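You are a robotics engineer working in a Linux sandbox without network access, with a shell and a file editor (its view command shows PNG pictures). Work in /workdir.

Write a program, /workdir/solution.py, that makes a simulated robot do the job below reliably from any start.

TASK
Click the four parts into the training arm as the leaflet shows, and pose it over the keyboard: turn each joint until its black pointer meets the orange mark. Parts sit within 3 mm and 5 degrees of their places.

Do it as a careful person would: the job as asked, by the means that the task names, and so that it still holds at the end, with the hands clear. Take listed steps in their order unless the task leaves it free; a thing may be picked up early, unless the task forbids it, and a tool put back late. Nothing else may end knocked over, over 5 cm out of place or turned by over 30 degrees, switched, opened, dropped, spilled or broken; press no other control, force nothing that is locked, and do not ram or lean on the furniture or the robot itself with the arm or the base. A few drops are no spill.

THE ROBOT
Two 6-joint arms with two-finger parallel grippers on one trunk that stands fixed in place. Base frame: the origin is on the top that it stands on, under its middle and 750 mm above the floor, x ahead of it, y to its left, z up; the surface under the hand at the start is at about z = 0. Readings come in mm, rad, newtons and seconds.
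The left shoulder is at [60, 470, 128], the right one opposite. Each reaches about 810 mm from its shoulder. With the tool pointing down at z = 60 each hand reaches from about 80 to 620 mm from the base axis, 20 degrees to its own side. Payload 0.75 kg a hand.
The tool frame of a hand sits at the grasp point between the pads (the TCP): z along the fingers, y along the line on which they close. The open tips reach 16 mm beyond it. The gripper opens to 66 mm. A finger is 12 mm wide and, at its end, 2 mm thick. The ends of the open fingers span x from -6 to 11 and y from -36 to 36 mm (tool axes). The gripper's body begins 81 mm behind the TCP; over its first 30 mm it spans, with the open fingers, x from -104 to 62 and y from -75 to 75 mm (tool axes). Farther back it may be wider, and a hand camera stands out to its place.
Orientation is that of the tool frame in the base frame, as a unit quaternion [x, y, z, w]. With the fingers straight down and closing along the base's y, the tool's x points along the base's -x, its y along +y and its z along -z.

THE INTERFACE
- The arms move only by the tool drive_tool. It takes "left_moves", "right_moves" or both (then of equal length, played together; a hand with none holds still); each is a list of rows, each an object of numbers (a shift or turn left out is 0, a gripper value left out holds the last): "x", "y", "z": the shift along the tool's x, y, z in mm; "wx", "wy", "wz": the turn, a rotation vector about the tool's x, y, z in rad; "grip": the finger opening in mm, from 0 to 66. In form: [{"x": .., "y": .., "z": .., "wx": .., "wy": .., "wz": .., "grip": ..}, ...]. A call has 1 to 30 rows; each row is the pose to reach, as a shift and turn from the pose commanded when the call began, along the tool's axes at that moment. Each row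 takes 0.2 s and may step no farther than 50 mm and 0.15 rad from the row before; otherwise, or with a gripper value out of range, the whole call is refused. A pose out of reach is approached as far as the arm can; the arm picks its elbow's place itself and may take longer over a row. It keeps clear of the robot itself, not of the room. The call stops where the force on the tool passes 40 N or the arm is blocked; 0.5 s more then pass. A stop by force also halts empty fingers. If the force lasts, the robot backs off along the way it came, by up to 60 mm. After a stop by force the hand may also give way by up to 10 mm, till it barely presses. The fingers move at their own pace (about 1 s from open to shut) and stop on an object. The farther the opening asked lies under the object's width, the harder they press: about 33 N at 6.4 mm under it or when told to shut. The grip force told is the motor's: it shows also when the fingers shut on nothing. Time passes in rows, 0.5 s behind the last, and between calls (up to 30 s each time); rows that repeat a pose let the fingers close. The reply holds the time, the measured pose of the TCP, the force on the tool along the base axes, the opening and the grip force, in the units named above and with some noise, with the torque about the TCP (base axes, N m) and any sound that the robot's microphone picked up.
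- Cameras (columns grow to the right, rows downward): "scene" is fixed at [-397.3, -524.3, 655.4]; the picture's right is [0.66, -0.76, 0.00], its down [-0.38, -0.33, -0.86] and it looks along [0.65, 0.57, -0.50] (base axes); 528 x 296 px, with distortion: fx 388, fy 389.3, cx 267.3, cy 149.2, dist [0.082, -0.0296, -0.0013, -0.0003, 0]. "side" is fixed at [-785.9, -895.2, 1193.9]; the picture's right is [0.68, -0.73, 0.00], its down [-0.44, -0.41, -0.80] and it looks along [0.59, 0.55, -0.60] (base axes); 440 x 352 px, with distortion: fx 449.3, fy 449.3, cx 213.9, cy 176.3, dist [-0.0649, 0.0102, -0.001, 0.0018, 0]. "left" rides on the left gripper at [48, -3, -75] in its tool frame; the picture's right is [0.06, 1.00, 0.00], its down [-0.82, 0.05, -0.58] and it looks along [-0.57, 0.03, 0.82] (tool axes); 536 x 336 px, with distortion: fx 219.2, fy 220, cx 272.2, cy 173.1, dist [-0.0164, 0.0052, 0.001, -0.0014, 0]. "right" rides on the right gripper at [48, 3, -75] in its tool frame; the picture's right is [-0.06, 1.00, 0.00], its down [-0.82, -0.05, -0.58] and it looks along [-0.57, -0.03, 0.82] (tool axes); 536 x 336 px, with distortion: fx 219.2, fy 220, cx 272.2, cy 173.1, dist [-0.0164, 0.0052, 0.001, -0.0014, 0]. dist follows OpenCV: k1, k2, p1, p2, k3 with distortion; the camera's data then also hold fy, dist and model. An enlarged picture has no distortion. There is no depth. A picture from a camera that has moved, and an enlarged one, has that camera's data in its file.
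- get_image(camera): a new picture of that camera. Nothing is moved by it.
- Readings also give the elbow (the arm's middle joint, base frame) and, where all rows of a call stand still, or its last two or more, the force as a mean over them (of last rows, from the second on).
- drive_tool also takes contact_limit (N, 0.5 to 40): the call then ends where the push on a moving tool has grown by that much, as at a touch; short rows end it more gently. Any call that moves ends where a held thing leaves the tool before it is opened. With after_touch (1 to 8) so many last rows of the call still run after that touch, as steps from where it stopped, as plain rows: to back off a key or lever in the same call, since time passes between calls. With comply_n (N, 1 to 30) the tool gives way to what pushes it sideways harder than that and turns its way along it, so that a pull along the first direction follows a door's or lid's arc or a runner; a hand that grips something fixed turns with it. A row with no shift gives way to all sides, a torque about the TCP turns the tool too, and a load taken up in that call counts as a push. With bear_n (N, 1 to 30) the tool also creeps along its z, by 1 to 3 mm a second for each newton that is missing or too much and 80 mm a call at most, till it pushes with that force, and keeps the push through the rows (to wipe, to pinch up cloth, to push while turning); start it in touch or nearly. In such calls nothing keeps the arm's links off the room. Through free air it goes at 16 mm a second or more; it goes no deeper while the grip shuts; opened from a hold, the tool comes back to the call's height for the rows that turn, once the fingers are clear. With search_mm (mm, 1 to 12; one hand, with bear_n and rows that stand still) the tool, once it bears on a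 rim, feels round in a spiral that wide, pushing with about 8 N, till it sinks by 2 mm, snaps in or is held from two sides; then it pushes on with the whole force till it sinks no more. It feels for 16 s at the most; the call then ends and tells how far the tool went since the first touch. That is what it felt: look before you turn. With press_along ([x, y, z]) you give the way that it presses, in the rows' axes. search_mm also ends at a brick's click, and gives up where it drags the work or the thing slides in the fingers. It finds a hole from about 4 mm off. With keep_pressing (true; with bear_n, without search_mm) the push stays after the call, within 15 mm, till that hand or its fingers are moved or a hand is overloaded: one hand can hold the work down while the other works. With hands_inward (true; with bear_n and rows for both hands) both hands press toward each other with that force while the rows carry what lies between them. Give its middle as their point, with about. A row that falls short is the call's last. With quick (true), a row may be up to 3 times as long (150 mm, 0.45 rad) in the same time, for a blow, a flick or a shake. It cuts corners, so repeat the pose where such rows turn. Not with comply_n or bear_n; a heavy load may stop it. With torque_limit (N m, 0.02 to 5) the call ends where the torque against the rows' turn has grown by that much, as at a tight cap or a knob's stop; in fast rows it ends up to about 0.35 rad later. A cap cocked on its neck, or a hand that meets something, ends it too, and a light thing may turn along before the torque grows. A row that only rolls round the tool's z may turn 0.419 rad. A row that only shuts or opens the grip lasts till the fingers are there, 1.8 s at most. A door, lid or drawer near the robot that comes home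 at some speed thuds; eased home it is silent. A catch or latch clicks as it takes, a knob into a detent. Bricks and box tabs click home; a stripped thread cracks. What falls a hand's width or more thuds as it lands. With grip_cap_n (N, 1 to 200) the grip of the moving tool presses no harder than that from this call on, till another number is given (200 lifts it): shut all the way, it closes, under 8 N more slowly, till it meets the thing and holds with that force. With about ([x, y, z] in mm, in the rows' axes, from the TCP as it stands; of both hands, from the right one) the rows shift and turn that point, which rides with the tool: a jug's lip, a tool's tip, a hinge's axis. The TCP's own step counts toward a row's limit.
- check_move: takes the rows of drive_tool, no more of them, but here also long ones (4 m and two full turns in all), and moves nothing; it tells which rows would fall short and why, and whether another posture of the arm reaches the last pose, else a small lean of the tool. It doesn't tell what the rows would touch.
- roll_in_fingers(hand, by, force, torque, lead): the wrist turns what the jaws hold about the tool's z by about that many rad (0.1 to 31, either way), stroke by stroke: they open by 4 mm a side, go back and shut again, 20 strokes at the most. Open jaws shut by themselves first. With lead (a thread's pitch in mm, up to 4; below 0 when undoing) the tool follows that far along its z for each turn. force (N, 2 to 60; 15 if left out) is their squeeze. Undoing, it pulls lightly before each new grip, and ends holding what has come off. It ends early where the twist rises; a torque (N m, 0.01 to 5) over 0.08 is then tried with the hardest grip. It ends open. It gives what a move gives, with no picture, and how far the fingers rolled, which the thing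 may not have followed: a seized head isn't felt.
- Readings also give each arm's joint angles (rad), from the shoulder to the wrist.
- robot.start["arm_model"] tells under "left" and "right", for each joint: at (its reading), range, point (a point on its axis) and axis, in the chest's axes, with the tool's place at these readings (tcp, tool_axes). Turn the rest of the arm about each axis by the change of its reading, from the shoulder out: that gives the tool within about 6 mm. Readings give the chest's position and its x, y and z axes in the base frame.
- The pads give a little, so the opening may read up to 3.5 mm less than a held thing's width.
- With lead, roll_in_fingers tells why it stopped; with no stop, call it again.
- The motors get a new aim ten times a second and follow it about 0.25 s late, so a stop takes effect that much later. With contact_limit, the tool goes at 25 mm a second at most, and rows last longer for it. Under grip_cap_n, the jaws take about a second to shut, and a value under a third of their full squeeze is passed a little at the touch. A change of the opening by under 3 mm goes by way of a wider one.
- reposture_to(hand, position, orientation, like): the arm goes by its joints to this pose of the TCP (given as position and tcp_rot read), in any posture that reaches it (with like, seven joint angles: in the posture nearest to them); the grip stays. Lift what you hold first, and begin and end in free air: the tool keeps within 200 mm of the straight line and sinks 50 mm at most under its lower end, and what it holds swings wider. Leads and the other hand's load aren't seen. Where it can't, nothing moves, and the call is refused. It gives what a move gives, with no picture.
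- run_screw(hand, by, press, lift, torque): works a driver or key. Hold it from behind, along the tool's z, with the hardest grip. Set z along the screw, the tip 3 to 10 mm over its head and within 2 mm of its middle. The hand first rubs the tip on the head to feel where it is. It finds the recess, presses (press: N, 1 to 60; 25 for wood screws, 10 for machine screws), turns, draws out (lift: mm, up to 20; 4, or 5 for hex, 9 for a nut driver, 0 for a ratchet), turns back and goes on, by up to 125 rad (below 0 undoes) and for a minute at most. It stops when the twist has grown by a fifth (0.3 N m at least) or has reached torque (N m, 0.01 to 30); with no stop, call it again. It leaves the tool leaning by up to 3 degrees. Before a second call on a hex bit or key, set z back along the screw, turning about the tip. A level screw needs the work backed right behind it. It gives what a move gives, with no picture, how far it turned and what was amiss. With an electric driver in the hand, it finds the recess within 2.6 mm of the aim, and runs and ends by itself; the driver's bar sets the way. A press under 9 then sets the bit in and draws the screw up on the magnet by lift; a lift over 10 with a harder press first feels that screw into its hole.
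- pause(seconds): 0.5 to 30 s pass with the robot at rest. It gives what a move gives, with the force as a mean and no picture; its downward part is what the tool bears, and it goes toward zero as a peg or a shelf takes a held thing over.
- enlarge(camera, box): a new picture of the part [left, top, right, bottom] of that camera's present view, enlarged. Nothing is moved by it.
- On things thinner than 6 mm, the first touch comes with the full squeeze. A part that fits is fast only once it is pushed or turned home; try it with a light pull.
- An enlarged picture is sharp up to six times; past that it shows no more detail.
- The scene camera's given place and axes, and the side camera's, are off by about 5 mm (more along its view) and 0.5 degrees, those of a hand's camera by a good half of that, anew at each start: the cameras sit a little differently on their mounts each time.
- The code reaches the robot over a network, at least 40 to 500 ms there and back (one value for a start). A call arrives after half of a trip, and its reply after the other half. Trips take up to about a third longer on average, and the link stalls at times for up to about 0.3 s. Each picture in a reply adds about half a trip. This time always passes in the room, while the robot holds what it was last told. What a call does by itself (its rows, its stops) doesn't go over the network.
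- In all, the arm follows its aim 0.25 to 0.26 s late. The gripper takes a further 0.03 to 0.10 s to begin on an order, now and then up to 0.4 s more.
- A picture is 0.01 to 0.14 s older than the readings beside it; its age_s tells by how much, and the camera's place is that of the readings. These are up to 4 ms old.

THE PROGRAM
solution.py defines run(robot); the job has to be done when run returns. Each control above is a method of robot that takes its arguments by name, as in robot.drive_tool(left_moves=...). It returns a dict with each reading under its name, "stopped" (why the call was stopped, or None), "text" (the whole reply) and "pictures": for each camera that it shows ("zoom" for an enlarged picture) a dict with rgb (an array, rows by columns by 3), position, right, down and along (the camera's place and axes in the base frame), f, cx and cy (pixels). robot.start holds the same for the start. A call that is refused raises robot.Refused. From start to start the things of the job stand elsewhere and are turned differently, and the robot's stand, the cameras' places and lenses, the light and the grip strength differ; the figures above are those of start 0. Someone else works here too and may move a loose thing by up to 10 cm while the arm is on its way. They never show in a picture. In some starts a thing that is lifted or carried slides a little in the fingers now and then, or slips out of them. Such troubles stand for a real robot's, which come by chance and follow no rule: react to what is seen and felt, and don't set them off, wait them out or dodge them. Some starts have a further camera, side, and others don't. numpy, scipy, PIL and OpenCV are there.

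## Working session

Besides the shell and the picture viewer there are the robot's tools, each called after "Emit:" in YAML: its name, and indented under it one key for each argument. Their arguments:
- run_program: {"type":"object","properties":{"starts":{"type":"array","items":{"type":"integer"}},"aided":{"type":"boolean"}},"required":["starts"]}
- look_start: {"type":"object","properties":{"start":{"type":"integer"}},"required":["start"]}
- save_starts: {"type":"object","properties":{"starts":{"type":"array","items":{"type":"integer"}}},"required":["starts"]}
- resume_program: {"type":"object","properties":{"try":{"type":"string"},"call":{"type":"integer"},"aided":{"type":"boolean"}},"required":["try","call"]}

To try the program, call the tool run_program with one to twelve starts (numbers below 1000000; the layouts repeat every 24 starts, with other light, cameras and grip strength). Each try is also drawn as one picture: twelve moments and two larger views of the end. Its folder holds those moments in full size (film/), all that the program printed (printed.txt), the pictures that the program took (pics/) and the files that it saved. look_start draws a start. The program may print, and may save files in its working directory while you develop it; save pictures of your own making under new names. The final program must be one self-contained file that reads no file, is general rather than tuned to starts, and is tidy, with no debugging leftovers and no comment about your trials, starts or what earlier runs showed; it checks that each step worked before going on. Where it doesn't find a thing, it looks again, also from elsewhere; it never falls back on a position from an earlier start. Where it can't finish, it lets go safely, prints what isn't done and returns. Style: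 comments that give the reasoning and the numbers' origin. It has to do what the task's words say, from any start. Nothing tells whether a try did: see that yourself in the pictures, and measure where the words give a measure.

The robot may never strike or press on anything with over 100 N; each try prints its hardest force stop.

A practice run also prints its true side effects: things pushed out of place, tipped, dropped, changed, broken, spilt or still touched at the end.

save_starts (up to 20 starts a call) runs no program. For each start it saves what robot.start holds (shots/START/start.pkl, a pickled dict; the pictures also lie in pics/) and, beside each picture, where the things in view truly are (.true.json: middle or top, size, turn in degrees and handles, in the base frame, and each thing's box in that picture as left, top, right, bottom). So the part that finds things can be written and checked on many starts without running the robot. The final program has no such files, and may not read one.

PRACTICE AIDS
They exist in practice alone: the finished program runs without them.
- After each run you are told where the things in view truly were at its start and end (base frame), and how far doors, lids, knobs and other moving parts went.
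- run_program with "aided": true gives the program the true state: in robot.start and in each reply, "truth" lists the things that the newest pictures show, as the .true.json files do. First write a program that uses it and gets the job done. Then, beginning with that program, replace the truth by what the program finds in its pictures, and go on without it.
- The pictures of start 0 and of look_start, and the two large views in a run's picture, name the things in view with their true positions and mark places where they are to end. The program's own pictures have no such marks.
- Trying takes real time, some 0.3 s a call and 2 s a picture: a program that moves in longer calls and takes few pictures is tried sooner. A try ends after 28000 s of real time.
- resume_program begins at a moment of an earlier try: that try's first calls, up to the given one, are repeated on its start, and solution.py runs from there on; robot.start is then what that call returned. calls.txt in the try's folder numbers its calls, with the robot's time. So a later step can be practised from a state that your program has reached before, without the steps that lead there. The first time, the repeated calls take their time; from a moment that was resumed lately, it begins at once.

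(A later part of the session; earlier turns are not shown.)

```bash
cd /workdir && ls && cat mk.sh last.sh && wc -l src/*.py dev.py && cat src/10_geom.py src/20_arm.py
```

```text
a1.py
a2.py
a3.py
a4.py
a5.py
ana.py
b1.py
b2.py
b3.py
b4.py
b5.py
b6.py
b7.py
b8.py
c1.py
c2.py
c3.py
cal.pkl
cal2.pkl
dev.py
e1.py
e10.py
e11.py
e12.py
e2.py
e3.py
e4.py
e5.py
e6.py
e7.py
e8.py
e9.py
err.pkl
kin.py
last.sh
lay.py
meas.pkl
mk.sh
mont.py
ov.py
pics
runs
shots
solution.py
src
start0
t.py
tools_sum.py
v
vl.py
xlib.py
#!/bin/bash
cd /workdir; cat src/*.py dev.py $1 > solution.py
#!/bin/bash
ls -d /workdir/runs/* | tail -${1:-1} | head -1
   66 src/10_geom.py
  135 src/20_arm.py
  190 src/25_vision.py
   81 src/30_things.py
   71 src/50_hand.py
   45 dev.py
  588 total
import cv2
import numpy as np
from scipy.optimize import least_squares
from scipy.spatial import ConvexHull
from scipy.spatial.transform import Rotation

inv, norm = np.linalg.inv, np.linalg.norm


class Stuck(Exception):
    """A step that can't be done or can't be confirmed."""


# ---------------------------------------------------------------------------------------------
# Geometry. Poses are 4 x 4 matrices, lengths are mm.
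# ---------------------------------------------------------------------------------------------

def frame(axes=np.eye(3), origin=(0, 0, 0)):
    T = np.eye(4)
    T[:3, :3], T[:3, 3] = axes, origin
    return T


def shift(x=0., y=0., z=0.):
    return frame(origin=(x, y, z))


def turn(axis, degrees):
    c, s = np.cos(np.radians(degrees)), np.sin(np.radians(degrees))
    i, j = {"x": (1, 2), "y": (2, 0), "z": (0, 1)}[axis]
    T = np.eye(4)
    T[i, i], T[i, j], T[j, i], T[j, j] = c, -s, s, c
    return T


def screw(six):
    """The pose for a shift and a rotation vector (rad)."""
    return frame(cv2.Rodrigues(np.array(six[3:], float))[0], six[:3])


def unscrew(T):
    return np.r_[T[:3, 3], Rotation.from_matrix(T[:3, :3]).as_rotvec()]


def apply(T, points):
    return np.asarray(points, float) @ T[:3, :3].T + T[:3, 3]


def between(A, B, share):
    return A @ screw(unscrew(inv(A) @ B) * share)


def apart(A, B):
    """How far two poses are from each other: mm and degrees."""
    d = unscrew(inv(A) @ B)
    return norm(d[:3]), np.degrees(norm(d[3:]))


def heading(T):
    return np.degrees(np.arctan2(T[1, 0], T[0, 0]))


def pointing(point, yaw, lean=0.):
    """A tool pose, fingers down. The camera is on the side that `yaw` points away from; a positive
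    lean swings it over the fingertips (at 30 degrees it looks straight down on them)."""
    return shift(*point) @ turn("z", yaw) @ turn("y", 180 + lean)


# ---------------------------------------------------------------------------------------------
# The robot's arms: kinematics, and their bulk as a set of balls.
# Joint order: heading of the arm, shoulder, elbow, forearm roll, wrist bend, tool roll.
# ---------------------------------------------------------------------------------------------

UPPER_ARM, FOREARM, WRIST_TO_TCP = 305.9, 300., 200.    # from robot.start["arm_model"]
CRANK = np.arctan2(60, 300)                             # the upper arm is bent forward by 60 mm
# The joints' ranges, less room for the error of the readings. The wrist stays bent, away from
# its singular pose, and the elbow stays short of straight.
JOINT_LOW = np.array([-2.9, -1.7, .42, -2.9, .3, -2.93])
JOINT_HIGH = np.array([2.9, 1.15, 2.9, 2.9, 2.1, 2.93])
FLANGE = np.array([[0, 0, 1.], [0, 1, 0], [-1, 0, 0]])  # tool axes in the last link's axes


def forward(joints, shoulder):
    """Tool poses, elbows and wrists for rows of joint angles; `shoulder` is the pose of the arm's root."""
    q = np.atleast_2d(joints)
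    out = np.c_[np.cos(q[:, 0]), np.sin(q[:, 0]), np.zeros(len(q))]
    lean = (q[:, 1] + CRANK)[:, None]
    elbow = UPPER_ARM * (np.sin(lean) * out + np.cos(lean) * [0, 0, 1])
    fore = Rotation.from_euler("ZY", np.c_[q[:, 0], q[:, 1] + q[:, 2] - np.pi / 2]).as_matrix()
    wrist = elbow + FOREARM * fore[:, :, 0]
    T = np.tile(np.eye(4), (len(q), 1, 1))
    T[:, :3, :3] = fore @ Rotation.from_euler("XYX", q[:, 3:]).as_matrix() @ FLANGE
    T[:, :3, 3] = wrist + WRIST_TO_TCP * T[:, :3, 2]
    return shoulder @ T, apply(shoulder, elbow), apply(shoulder, wrist)


def inverse(poses, shoulder):
    """Joint angles, elbow up, for tool poses. Out of reach, the arm comes out straight."""
    T = inv(shoulder) @ np.reshape(poses, (-1, 4, 4))
    d = T[:, :3, 3] - WRIST_TO_TCP * T[:, :3, 2]
    head, flat = np.arctan2(d[:, 1], d[:, 0]), np.hypot(d[:, 0], d[:, 1])
    far = np.clip(norm(d, axis=1), 20, UPPER_ARM + FOREARM)
    spread = (UPPER_ARM ** 2 + far ** 2 - FOREARM ** 2) / (2 * UPPER_ARM * far)
    lean = np.arctan2(flat, d[:, 2]) - np.arccos(np.clip(spread, -1, 1))
    dip = np.arctan2(UPPER_ARM * np.cos(lean) - d[:, 2], flat - UPPER_ARM * np.sin(lean))
    fore = Rotation.from_euler("ZY", np.c_[head, dip]).as_matrix()
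    G = fore.transpose(0, 2, 1) @ T[:, :3, :3] @ FLANGE.T
    return np.c_[head, lean - CRANK, dip - lean + CRANK + np.pi / 2,
                 np.arctan2(G[:, 1, 0], -G[:, 2, 0]), np.arccos(np.clip(G[:, 0, 0], -1, 1)),
                 np.arctan2(G[:, 0, 1], G[:, 0, 2])]


def in_range(joints):
    return np.all((joints > JOINT_LOW) & (joints < JOINT_HIGH), axis=-1)


def gripper_balls(opening):
    """Rows of x, y, z, radius in tool axes. A finger is a V that widens by 0.3 mm a side and
    thickens by 0.47 mm for each mm from its tip. The other balls are 4 mm fatter than the part."""
    balls = []
    for side in (-1, 1):
        for back in (3, 9, 17, 27, 40, 56, 74):
            r = min(1.5 + .235 * back, 15)
            for edge in (-1, 1):
                balls.append((2.5 + edge * max(5 + .3 * back - r, 3), side * (opening / 2 + r - .5), 16 - back, r))
        balls += [(x, side * y, -97, 25) for x in (-7, 7) for y in (20, 42, 62)]    # the rail
    balls += [(40, 0, -90, 15), (57, 0, -86, 18),                                   # the camera
              (-48, 0, -135, 22), (-86, 0, -131, 33),                               # its bracket
              (-5, 0, -135, 34), (0, 0, -168, 34), (0, 0, -200, 36)]                # the motors
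    return np.array(balls, float)


class Solid:
    """A box, or with `drum` a cylinder along its y, that the arms keep clear of."""

    def __init__(self, name, pose, low, high, drum=False):
        low, high = np.array(low, float), np.array(high, float)
        self.name, self.drum, self.half = name, drum, (high - low) / 2
        self.pose = pose @ shift(*(low + high) / 2)

    def distance(self, points):
        local = np.abs((points - self.pose[:3, 3]) @ self.pose[:3, :3])
        if self.drum:
            local[..., 0], local[..., 2] = np.hypot(local[..., 0], local[..., 2]), 0
        over = local - self.half
        return norm(np.maximum(over, 0), axis=-1) + np.minimum(over.max(axis=-1), 0)


def clearance(joints, shoulder, tool_balls, solids):
    """For each row of joint angles, the gap between the arm and the nearest solid."""
    T, elbow, wrist = forward(joints, shoulder)
    tool = tool_balls[:, :3] @ T[:, :3, :3].transpose(0, 2, 1) + T[:, None, :3, 3]
    along = np.linspace(0, 1, 8)[:-1, None]
    links = [a[:, None] + along * (b - a)[:, None] for a, b in ((shoulder[None, :3, 3], elbow), (elbow, wrist))]
    points = np.concatenate([tool] + links, axis=1)
    radii = np.r_[tool_balls[:, 3], [34] * 7, 40, [34] * 6]
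    return np.min([(solid.distance(points) - radii).min(axis=1) for solid in solids], axis=0)


JOINT_REACH = np.array([450, 450, 400, 200, 220, 110.])     # mm of the hand's way for one rad


def joint_line(a, b, step):
    count = int(norm((b - a) * JOINT_REACH) / step) + 1
    return a + np.linspace(0, 1, count + 1)[1:, None] * (b - a)


def find_way(start, goal, gap_of, rng):
    """Corners of a free way in joint space, by two growing trees. It keeps 25 mm from everything,
    or less if it must; near its ends it keeps what those have."""
    ends = np.array([start, goal])
    end_gaps = gap_of(ends) - 2

    def free(a, b, margin):
        q = joint_line(a, b, 12)
        way = norm((q[:, None] - ends) * JOINT_REACH, axis=2)
        return np.all(gap_of(q) >= np.minimum(margin, (end_gaps + .08 * way).min(axis=1)))

    for margin in (25, 15, 8):
        if free(start, goal, margin):
            return [start, goal]
        trees = [[[start]], [[goal]]]
        for tries in range(500):
            grow, other = trees[tries % 2], trees[1 - tries % 2]
            aim = start + rng.random() * (goal - start) + rng.normal(size=6) * [.3, .4, .4, .3, .4, .6]
            aim = np.clip(aim, JOINT_LOW, JOINT_HIGH)
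            stem = min(grow, key=lambda way: norm((way[-1] - aim) * JOINT_REACH))
            aim = stem[-1] + (aim - stem[-1]) * min(1, 160 / norm((aim - stem[-1]) * JOINT_REACH))
            if not free(stem[-1], aim, margin):
                continue
            grow.append(stem + [aim])
            meet = min(other, key=lambda way: norm((way[-1] - aim) * JOINT_REACH))
            if free(aim, meet[-1], margin):
                way = (grow[-1] + meet[::-1])[::-1 if tries % 2 else 1]
                corners = [way[0]]
                while len(way) > 1:
                    skip = next(k for k in range(len(way) - 1, 0, -1) if k == 1 or free(way[0], way[k], margin))
                    way = way[skip:]
                    corners.append(way[0])
                return corners
    return None
```

```bash
cd /workdir && cat src/25_vision.py src/30_things.py src/50_hand.py dev.py
```

```text
# ---------------------------------------------------------------------------------------------
# Seeing. A thing is a list of convex shapes; its pose is found by laying their outlines on the
# edges in one picture or several.
# ---------------------------------------------------------------------------------------------

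def ramp(value, zero, one):
    return np.clip((value - zero) / (one - zero), 0, 1)


def likeness(rgb, colour):
    """How much pixels look like a colour of the kit, 0 to 1. Log ratios of the channels stay the
    same in light and shade: (red, blue) against green is about (.35, -.2) for the desk, (1.5, 0)
    for red, (.7, -1) for orange, (.2, -1.4) for yellow, (-.8, -.7) for green, (.4, .65) for purple."""
    log = np.log(rgb + 10.)
    red, blue = log[..., 0] - log[..., 1], log[..., 2] - log[..., 1]
    if colour == "bright":
        return ramp(log[..., 2], 2.3, 5.6)
    if colour == "red":
        return ramp(red, .75, 1.1)
    if colour == "orange":
        return ramp(red, .4, .55) * ramp(blue, -.45, -.7)
    if colour == "yellow":
        return ramp(blue, -.65, -.95) * ramp(red, .55, .42)
    if colour == "green":
        return ramp(red, -.2, -.45) * ramp(blue, -.1, -.25)
    if colour == "purple":
        return ramp(blue, .12, .35) * ramp(red, -.05, .1)
    plain = ramp(red, .3, .15) * ramp(red, -.3, -.15) * ramp(blue, .3, .15) * ramp(blue, -.7, -.45)
    if colour == "white":
        return plain * ramp(rgb[..., 1], 40, 255)
    if colour == "black":
        return .5 * plain * ramp(rgb[..., 1], 170, 10) + .5 * ramp(log[..., 0], 5.2, 3.)
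    return plain


def block(low, high, bevel=0.):
    """The corners of a box, with rounded edges if there is a bevel."""
    corners = np.array(np.meshgrid(*zip(np.add(low, bevel), np.subtract(high, bevel)))).reshape(3, -1).T
    if not bevel:
        return corners
    outward = np.array(np.meshgrid((0, 1), (0, 1), (0, 1))).reshape(3, -1).T[1:]
    outward = outward / norm(outward, axis=1, keepdims=True)
    return np.vstack([c + bevel * outward * np.sign(c - corners.mean(axis=0)) for c in corners])


def lathe(*rings):
    """Points of a round body about z, from pairs of radius and height."""
    a = np.linspace(0, 2 * np.pi, 36, endpoint=False)
    return np.vstack([np.c_[r * np.cos(a), r * np.sin(a), np.full(36, z)] for r, z in rings])


class Shape:
    """The hull of some points. Its outline is sought where it has a colour: that colour lies
    inside the outline, or round it for a `hole`. A flat shape hides nothing."""

    def __init__(self, points, colour=None, hole=False):
        self.points, self.colour, self.hole = np.array(points, float), colour, hole
        self.planes = None
        if np.linalg.matrix_rank(self.points - self.points[0], 1e-3) == 3:
            self.planes = np.unique(ConvexHull(self.points).equations.round(5), axis=0)

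    def hides(self, eye, points):
        if self.planes is None:
            return np.zeros(len(points), bool)
        outside = points @ self.planes[:, :3].T + self.planes[:, 3] + .25   # what lies on it shows
        rate = (eye - points) @ self.planes[:, :3].T + 1e-9
        cross = -outside / rate
        return np.where(rate < 0, cross, 0).max(axis=1) < np.where(rate > 0, cross, 1).min(axis=1)


class Picture:
    """An enlarged picture of a hand's camera, with the readings that belong to it."""

    def __init__(self, shot, hand):
        self.rgb = cv2.GaussianBlur(shot["rgb"].astype(np.float32), (0, 0), .7)
        self.f, self.centre = shot["f"], np.array([shot["cx"], shot["cy"]])
        self.size = np.array(self.rgb.shape[1::-1])
        self.hand, self.readings, self.opening = hand, hand.joints - hand.offsets, hand.opening

    @property
    def tool(self):
        return forward(self.readings + self.hand.offsets, self.hand.shoulder)[0][0]

    @property
    def camera(self):
        return self.tool @ self.hand.mount

    def project(self, points):
        """Pixels of points in the camera's frame."""
        return self.centre + self.f * points[..., :2] / np.maximum(points[..., 2:], 1)

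    def shows(self, pixels, border=4):
        return np.all((pixels > border) & (pixels < self.size - 1 - border), axis=-1)

    def sample(self, pixels):
        """Colours at a table of pixels."""
        u, v = np.float32(pixels).transpose(2, 0, 1)
        return cv2.remap(self.rgb, u, v, cv2.INTER_LINEAR, borderMode=cv2.BORDER_REPLICATE)

    def spot(self, pixel, height):
        """The point at a height over the desk that a pixel shows."""
        camera = self.camera
        ray = camera[:3, :3] @ np.r_[(pixel - self.centre) / self.f, 1]
        return camera[:3, 3] + ray * (height - camera[2, 3]) / min(ray[2], -1e-3)

    def outline(self, shape, pose, step=4.):
        """Points along a shape's outline, in its own frame, and the way out in the picture."""
        seen = apply(pose, shape.points)
        if seen[:, 2].min() < 5:
            return np.zeros((0, 3)), np.zeros((0, 2))
        pixels = self.project(seen)
        a = cv2.convexHull(np.float32(pixels), returnPoints=False).ravel()
        b = np.roll(a, -1)
        side = pixels[b] - pixels[a]
        length = norm(side, axis=1) + 1e-9
        ends = np.cumsum(length)
        way = np.arange(step / 2, ends[-1], step)
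        k = np.searchsorted(ends, way)
        back = ((ends[k] - way) / length[k])[:, None]
        out = side[k, ::-1] * [1, -1] / length[k, None]
        return back * shape.points[a[k]] + (1 - back) * shape.points[b[k]], -out if shape.hole else out

    def visible(self, points, things, but=None):
        """Which points (camera's frame) show, among things given as pairs of shapes and pose."""
        shown = self.shows(self.project(points))
        for shapes, pose in things:
            back = inv(pose)
            for shape in shapes:
                if shape is not but and shown.any():
                    shown[shown] = ~shape.hides(back[:3, 3], apply(back, points[shown]))
        return shown

    def edges(self, pixels, out, colour, reach):
        """For each pixel, how far along `out` the colour ends, and how clear that edge is."""
        steps = np.arange(-reach - 4, reach + 4.1, .5)
        rgb = self.sample(pixels[:, None] + steps[:, None] * out[:, None])
        like, root = likeness(rgb, colour), np.sqrt(rgb)
        slope = norm(root[:, 6:-10] - root[:, 10:-6], axis=2)
        score = np.sqrt(np.maximum(like[:, 3:-13] - like[:, 13:-3], 0)) * slope / (slope + 1.5)
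        rows = np.arange(len(pixels))[:, None]
        best = np.argmax(score * np.exp(-.3 * (steps[8:-8] / reach) ** 2), axis=1)[:, None]
        # The edge lies where the two colours are mixed half and half.
        near = rgb[rows, best + np.arange(2, 15)]
        jump = near[:, :2].mean(axis=1) - near[:, -2:].mean(axis=1)
        fall = np.maximum(np.einsum("nsc,nc->ns", near[:, :-1] - near[:, 1:], jump), 0) ** 2 + 1e-9
        fine = fall @ np.arange(-2.75, 2.8, .5) / fall.sum(axis=1)
        return steps[8 + best[:, 0]] + fine, ramp(score[rows, best][:, 0], .05, .3)


def fit(scene, start, spread, reaches=(12, 6, 3, 2), centre=None):
    """The numbers for which scene(numbers), a list of pictures with their things (shapes, and pose
    in the camera's frame), matches best. `spread` says how far they may lie from `centre` (the
    start, if there is none). Gives the numbers and the share of the outlines that was found."""
    x, spread = np.array(start, float), np.array(spread, float)
    centre = x.copy() if centre is None else np.array(centre, float)
    share = 0.
    for reach in reaches:
        found = []
        for i, (picture, things) in enumerate(scene(x)):
            for j, (shapes, pose) in enumerate(things):
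                for shape in (shape for shape in shapes if shape.colour):
                    points, out = picture.outline(shape, pose)
                    shown = picture.visible(apply(pose, points), things, shape)
                    if shown.any():
                        points, out = points[shown], out[shown]
                        pixels = picture.project(apply(pose, points))
                        way, clear = picture.edges(pixels, out, shape.colour, reach)
                        found.append((i, j, points, out, pixels + way[:, None] * out, clear))
        if not found:
            return x, 0.

        def misses(x):
            views = scene(x)
            return np.concatenate([np.sum((views[i][0].project(apply(views[i][1][j][1], points)) - edge) * out, axis=1)
                                   for i, j, points, out, edge, _ in found])

        clear = np.concatenate([f[-1] for f in found])
        miss, scale = misses(x), max(reach / 4, .6)
        slopes = np.array([misses(x + d) - miss for d in np.diag(spread * 1e-3)]).T * 1e3
        step = np.zeros(len(x))
        for sweep in range(6):
            # Neighbouring edge points err together, so ten of them count as one of half a pixel.
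            weight = clear / (1 + ((miss + slopes @ step) / (scale * (1 + 4 * .4 ** sweep))) ** 2) / (7 * scale ** 2)
            step = -np.linalg.solve(slopes.T * weight @ slopes + np.eye(len(x)),
                                    slopes.T @ (weight * miss) + (x - centre) / spread)
        x = x + step * spread
        share = np.mean(clear * (np.abs(misses(x)) < 1.5))
    return x, share


# ---------------------------------------------------------------------------------------------
# The kit, measured in enlarged pictures. The plate's frame lies on the desk under the plate's
# middle, with x toward the keyboard; a part's frame lies under its foot.
# ---------------------------------------------------------------------------------------------

PLATE_TOP = 26.
TURRET_AT = 22.                         # the turret's axis, ahead of the plate's middle
SHOULDER_HEIGHT, UPPER_LINK, FORE_LINK = 100., 130., 120.
END_TOP, SOCKET_AT, HOLE_AT = 12., 57., 84.     # on the end piece, from the wrist's axis
JOINTS = ("turret", "shoulder", "elbow", "wrist")


def patch(x, y, half_x, half_y, z):
    return block((x - half_x, y - half_y, z), (x + half_x, y + half_y, z))[::2]


def finger_shapes(opening, colour=None):
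    """The outline of the last 36 mm is sought; the rest only hides things."""
    def section(side, back):
        inner, outer = side * (opening / 2 + .3), side * (opening / 2 + 1.3 + .45 * back)
        return [(x, y, 16 - back) for x, y in ((-2.6 - .16 * back, inner), (7.6 + .31 * back, inner),
                                               (-2.6 - .2 * back, outer), (7.6 + .2 * back, outer))]
    return [Shape(section(side, a) + section(side, b), tint)
            for side in (-1, 1) for a, b, tint in ((0, 36, colour), (30, 85, None))]


def link_shapes(x, half):
    """A fork, a beam and the drum of the next joint."""
    drum = apply(shift(x) @ turn("x", 90), lathe((22.9, -17), (23.9, -16), (23.9, 16), (22.9, 17)))
    return FORK + [Shape(block((38, -half, -half), (x - 20, half, half))), Shape(drum, "purple")]


FORK = [Shape(block((-9, y - 1.5, -9), (30, y + 1.5, 9))) for y in (-19.5, 19.5)] + \
       [Shape(block((28, -21, -13), (40, 21, 13)))]
PLATE = [Shape(patch(0, 0, 74.15, 74.15, PLATE_TOP), "white"),
         Shape(patch(-50, 36, 14.45, 25.45, PLATE_TOP), "white", hole=True),
         Shape(patch(-50, -42, 8.45, 15.45, PLATE_TOP), "white", hole=True)]
END_PIECE = FORK + [Shape(block((40, -13, -END_TOP), (96, 13, END_TOP), 1.5), "purple"),
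                    Shape(patch(SOCKET_AT, 0, 6.5, 6.5, END_TOP), "bright", hole=True),
                    Shape(apply(shift(HOLE_AT), lathe((4.5, END_TOP))), "bright", hole=True)]
LINKS = [[Shape(lathe((32.9, 26.6), (32.9, 40.6), (31.9, 41.6)), "purple"), Shape(block((-14, -14, 42), (14, 14, 80))),
          Shape(apply(shift(z=SHOULDER_HEIGHT), link_shapes(0, 1)[-1].points), "purple")],
         link_shapes(UPPER_LINK, 14), link_shapes(FORE_LINK, 12), END_PIECE]


def link_frames(plate, angles):
    """Frames of turret, upper link, fore link and end piece: y along the joint, x along the link."""
    turret = plate @ shift(TURRET_AT) @ turn("z", angles[0])
    upper = turret @ shift(z=SHOULDER_HEIGHT) @ turn("y", angles[1] - 90)
    fore = upper @ shift(UPPER_LINK) @ turn("y", angles[2] + 90)
    return turret, upper, fore, fore @ shift(FORE_LINK) @ turn("y", angles[3])


def training_arm_solids(plate, angles):
    turret, upper, fore, end = link_frames(plate, angles)
    solids = [Solid("plate", plate, (-75, -75, 0), (75, 75, PLATE_TOP)),
              Solid("turret", turret @ turn("x", 90), (-33, 26, -33), (33, 42, 33), drum=True),
              Solid("turret", turret, (-15, -15, 40), (15, 15, 80))]
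    for name, link, length, half in (("upper link", upper, 110, 14), ("fore link", fore, 100, 12),
                                     ("end piece", end, 97, 12)):
        solids += [Solid(name, link, (-24, -22, -24), (24, 22, 24), drum=True),
                   Solid(name, link, (0, -22, -half - 1), (40, 22, half + 1)),
                   Solid(name, link, (40, -half - 1, -half), (length, half + 1, half))]
    return solids


def furniture_solids(plate):
    """Room left for what else is on this bench, from the plate, and for the robot's own mast."""
    base = np.eye(4)
    return [Solid("desk", base, (-900, -1500, -100), (1500, 1500, 0)),
            Solid("keyboard", plate, (275, -240, 0), (440, 240, 34)),
            Solid("monitor", plate, (400, -260, 0), (600, 260, 520)),
            Solid("computer", plate, (195, -490, 0), (600, -360, 350)),
            Solid("mouse", plate @ shift(125, -265) @ turn("z", -8), (-58, -32, 0), (58, 32, 39)),
            Solid("leaflet", plate @ shift(95, -495, 115) @ turn("y", -54), (-145, -185, -8), (145, 185, 22)),
            Solid("leaflet", plate, (95, -680, 0), (185, -313, 115)),
            Solid("fans", plate, (130, 300, 0), (300, 450, 130)),
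            Solid("mast", base @ turn("x", 90), (-50, 0, -50), (50, 110, 50), drum=True),
            Solid("mast", base @ turn("y", -14), (-28, -28, 100), (28, 50, 700))]


# ---------------------------------------------------------------------------------------------
# Moving a hand. Poses are true ones: the joints' readings, put right by their offsets.
# ---------------------------------------------------------------------------------------------

ROW_KEYS = ("x", "y", "z", "wx", "wy", "wz")


class Hand:
    def __init__(self, robot, name):
        self.robot, self.name = robot, name
        start = robot.start
        self.told_shoulder = shift(*np.add(start["arm_model"][name]["point"][1], start["chest position"]))
        self.shoulder, self.offsets = self.told_shoulder, np.zeros(6)
        self.load = np.zeros((0, 4))        # balls round what it holds, in tool axes
        self.note(start)

    def note(self, reply):
        self.read = frame(Rotation.from_quat(reply[self.name + "_tcp_rot"]).as_matrix(),
                          reply[self.name + "_position"])
        self.opening = reply[self.name + "_grip_width"]
        self.force = np.array(reply[self.name + "_ft_force"])
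        self.reply = reply
        return reply

    @property
    def joints(self):
        return inverse(self.read, self.told_shoulder)[0] + self.offsets

    @property
    def pose(self):
        return forward(self.joints, self.shoulder)[0][0]

    def gaps(self, joints, solids, opening=None):
        balls = np.r_[gripper_balls(self.opening if opening is None else opening), self.load]
        return clearance(joints, self.shoulder, balls, solids)

    def drive(self, joints, grip=None, **options):
        """One call through rows of true joint angles. The rows count from the present reading, so
        what the command is ahead of the soft arm stays as it is."""
        rows = []
        for T in forward(np.asarray(joints) - self.offsets, self.told_shoulder)[0]:
            rows.append(dict(zip(ROW_KEYS, map(float, unscrew(inv(self.read) @ T)))))
            if grip is not None:
                rows[-1]["grip"] = float(grip)
        return self.note(self.robot.drive_tool(**{self.name + "_moves": rows}, **options))

    def follow(self, corners, grip=None):
        """Along a way in joint space, in calls that turn the tool by less than half a turn."""
        rows = [corners[0]]
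        for corner in corners[1:]:
            for q in joint_line(rows[-1], corner, 4):
                mm, degrees = apart(*forward([rows[-1], q], self.shoulder)[0])
                if mm > 30 or degrees > 5.5:
                    rows.append(q)
            rows.append(corner)
        for first in range(1, len(rows), 18):
            if self.drive(rows[first:first + 18], grip)["stopped"]:
                raise Stuck("the %s arm met something on its way" % self.name)

    def line(self, goal, step=20., grip=None, rest=0, **options):
        """Straight to a pose, `step` mm a row, then `rest` rows that stand still."""
        start = self.pose
        mm, degrees = apart(start, goal)
        count = min(int(max(mm / step, degrees / 5)) + 1, 30 - rest)
        poses = [between(start, goal, (k + 1) / count) for k in range(count)] + [goal] * rest
        return self.drive(inverse(poses, self.shoulder), grip, **options)

    def fingers(self, opening, **options):
        return self.note(self.robot.drive_tool(**{self.name + "_moves": [{"grip": float(opening)}] * 2}, **options))

import pickle
from PIL import Image
np.set_printoptions(precision=1,suppress=True,linewidth=170)
def say(h,tag='',goal=None):
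    r=h.reply; T=h.pose
    e='' if goal is None else 'err %s %s'%(np.round(T[:3,3]-goal[:3,3],2),np.degrees(Rotation.from_matrix(T[:3,:3]@goal[:3,:3].T).as_rotvec()))
    extra=[l for l in r['text'].split('\n') if not l.startswith(('left','right','chest','time_s','stops so'))]
    print('%s t%.1f'%(tag,r['time_s']),T[:3,3],e,'F',h.force,'M',r[h.name+'_moment'],'g',h.opening,r[h.name+'_grasp_force'],' | '.join(extra))
def tr(r,*names):
    print('    TRUE',*['%s %s %s;'%(t['name'].split()[-1],t['centre'] if 'now' not in t else '',[t[k] for k in ('yaw','tilt','now') if k in t]) for t in r.get('truth') or [] if any(n in t['name'] for n in names)])
CAMS={}
def snap(robot,cam,name,X=None,z=1,h=None):
    if cam not in CAMS:
        P=robot.get_image(camera=cam)['pictures'][cam]; C=frame(np.c_[P['right'],P['down'],P['along']],P['position'])
        CAMS[cam]=P,(C if h is None else inv(h.read)@C)
    P,C=CAMS[cam]
    if h is not None: C=h.pose@C
    H,W=P['rgb'].shape[:2]; a,b=W/z/2,H/z/2; u,v=W/2,H/2
    if X is not None:
        d=apply(inv(C),X); u,v=P['cx']+P['f']*d[0]/d[2],P['cy']+P['f']*d[1]/d[2]
    u=np.clip(u,a,W-a); v=np.clip(v,b,H-b)
    r=robot.enlarge(camera=cam,box=[float(k) for k in (u-a,v-b,u+a,v+b)]); p=dict(r['pictures']['zoom'])
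    p['truth']=r.get('truth'); p['cam']=cam
    if h is not None: p['read']=h.read; p['pose']=h.pose; p['opening']=h.opening
    Image.fromarray(p['rgb']).save(name+'.png'); pickle.dump(p,open(name+'.pkl','wb'))
    return r
RNG=np.random.default_rng(0)
def travel(h,T,solids,grip=None):
    g=inverse(T,h.shoulder)[0]
    assert in_range(g),g
    way=find_way(h.joints,g,lambda q:h.gaps(q,solids),RNG)
    assert way is not None
    h.follow(way,grip); h.line(T)
def angles(r):
    d={t['name'].split()[-1]:t['now'] for t in r.get('truth') or [] if t['name'].startswith('training arm') and 'now' in t}
    return [d.get(k) for k in JOINTS]
def lookat(X,yaw,lean,dist,off=14):
    "tool pose whose camera sees X at dist, `off` degrees from the tool's z"
    T=pointing(X,yaw,lean); o=np.radians(off)
    return T@shift(*-(np.array([48,0,-75])+dist*np.array([-np.sin(o),0,np.cos(o)])))
def goto(h,T,n=3):
    for k in range(n):
        h.line(T,step=10,rest=1)
        if apart(h.pose,T)[0]<1.5: break
```

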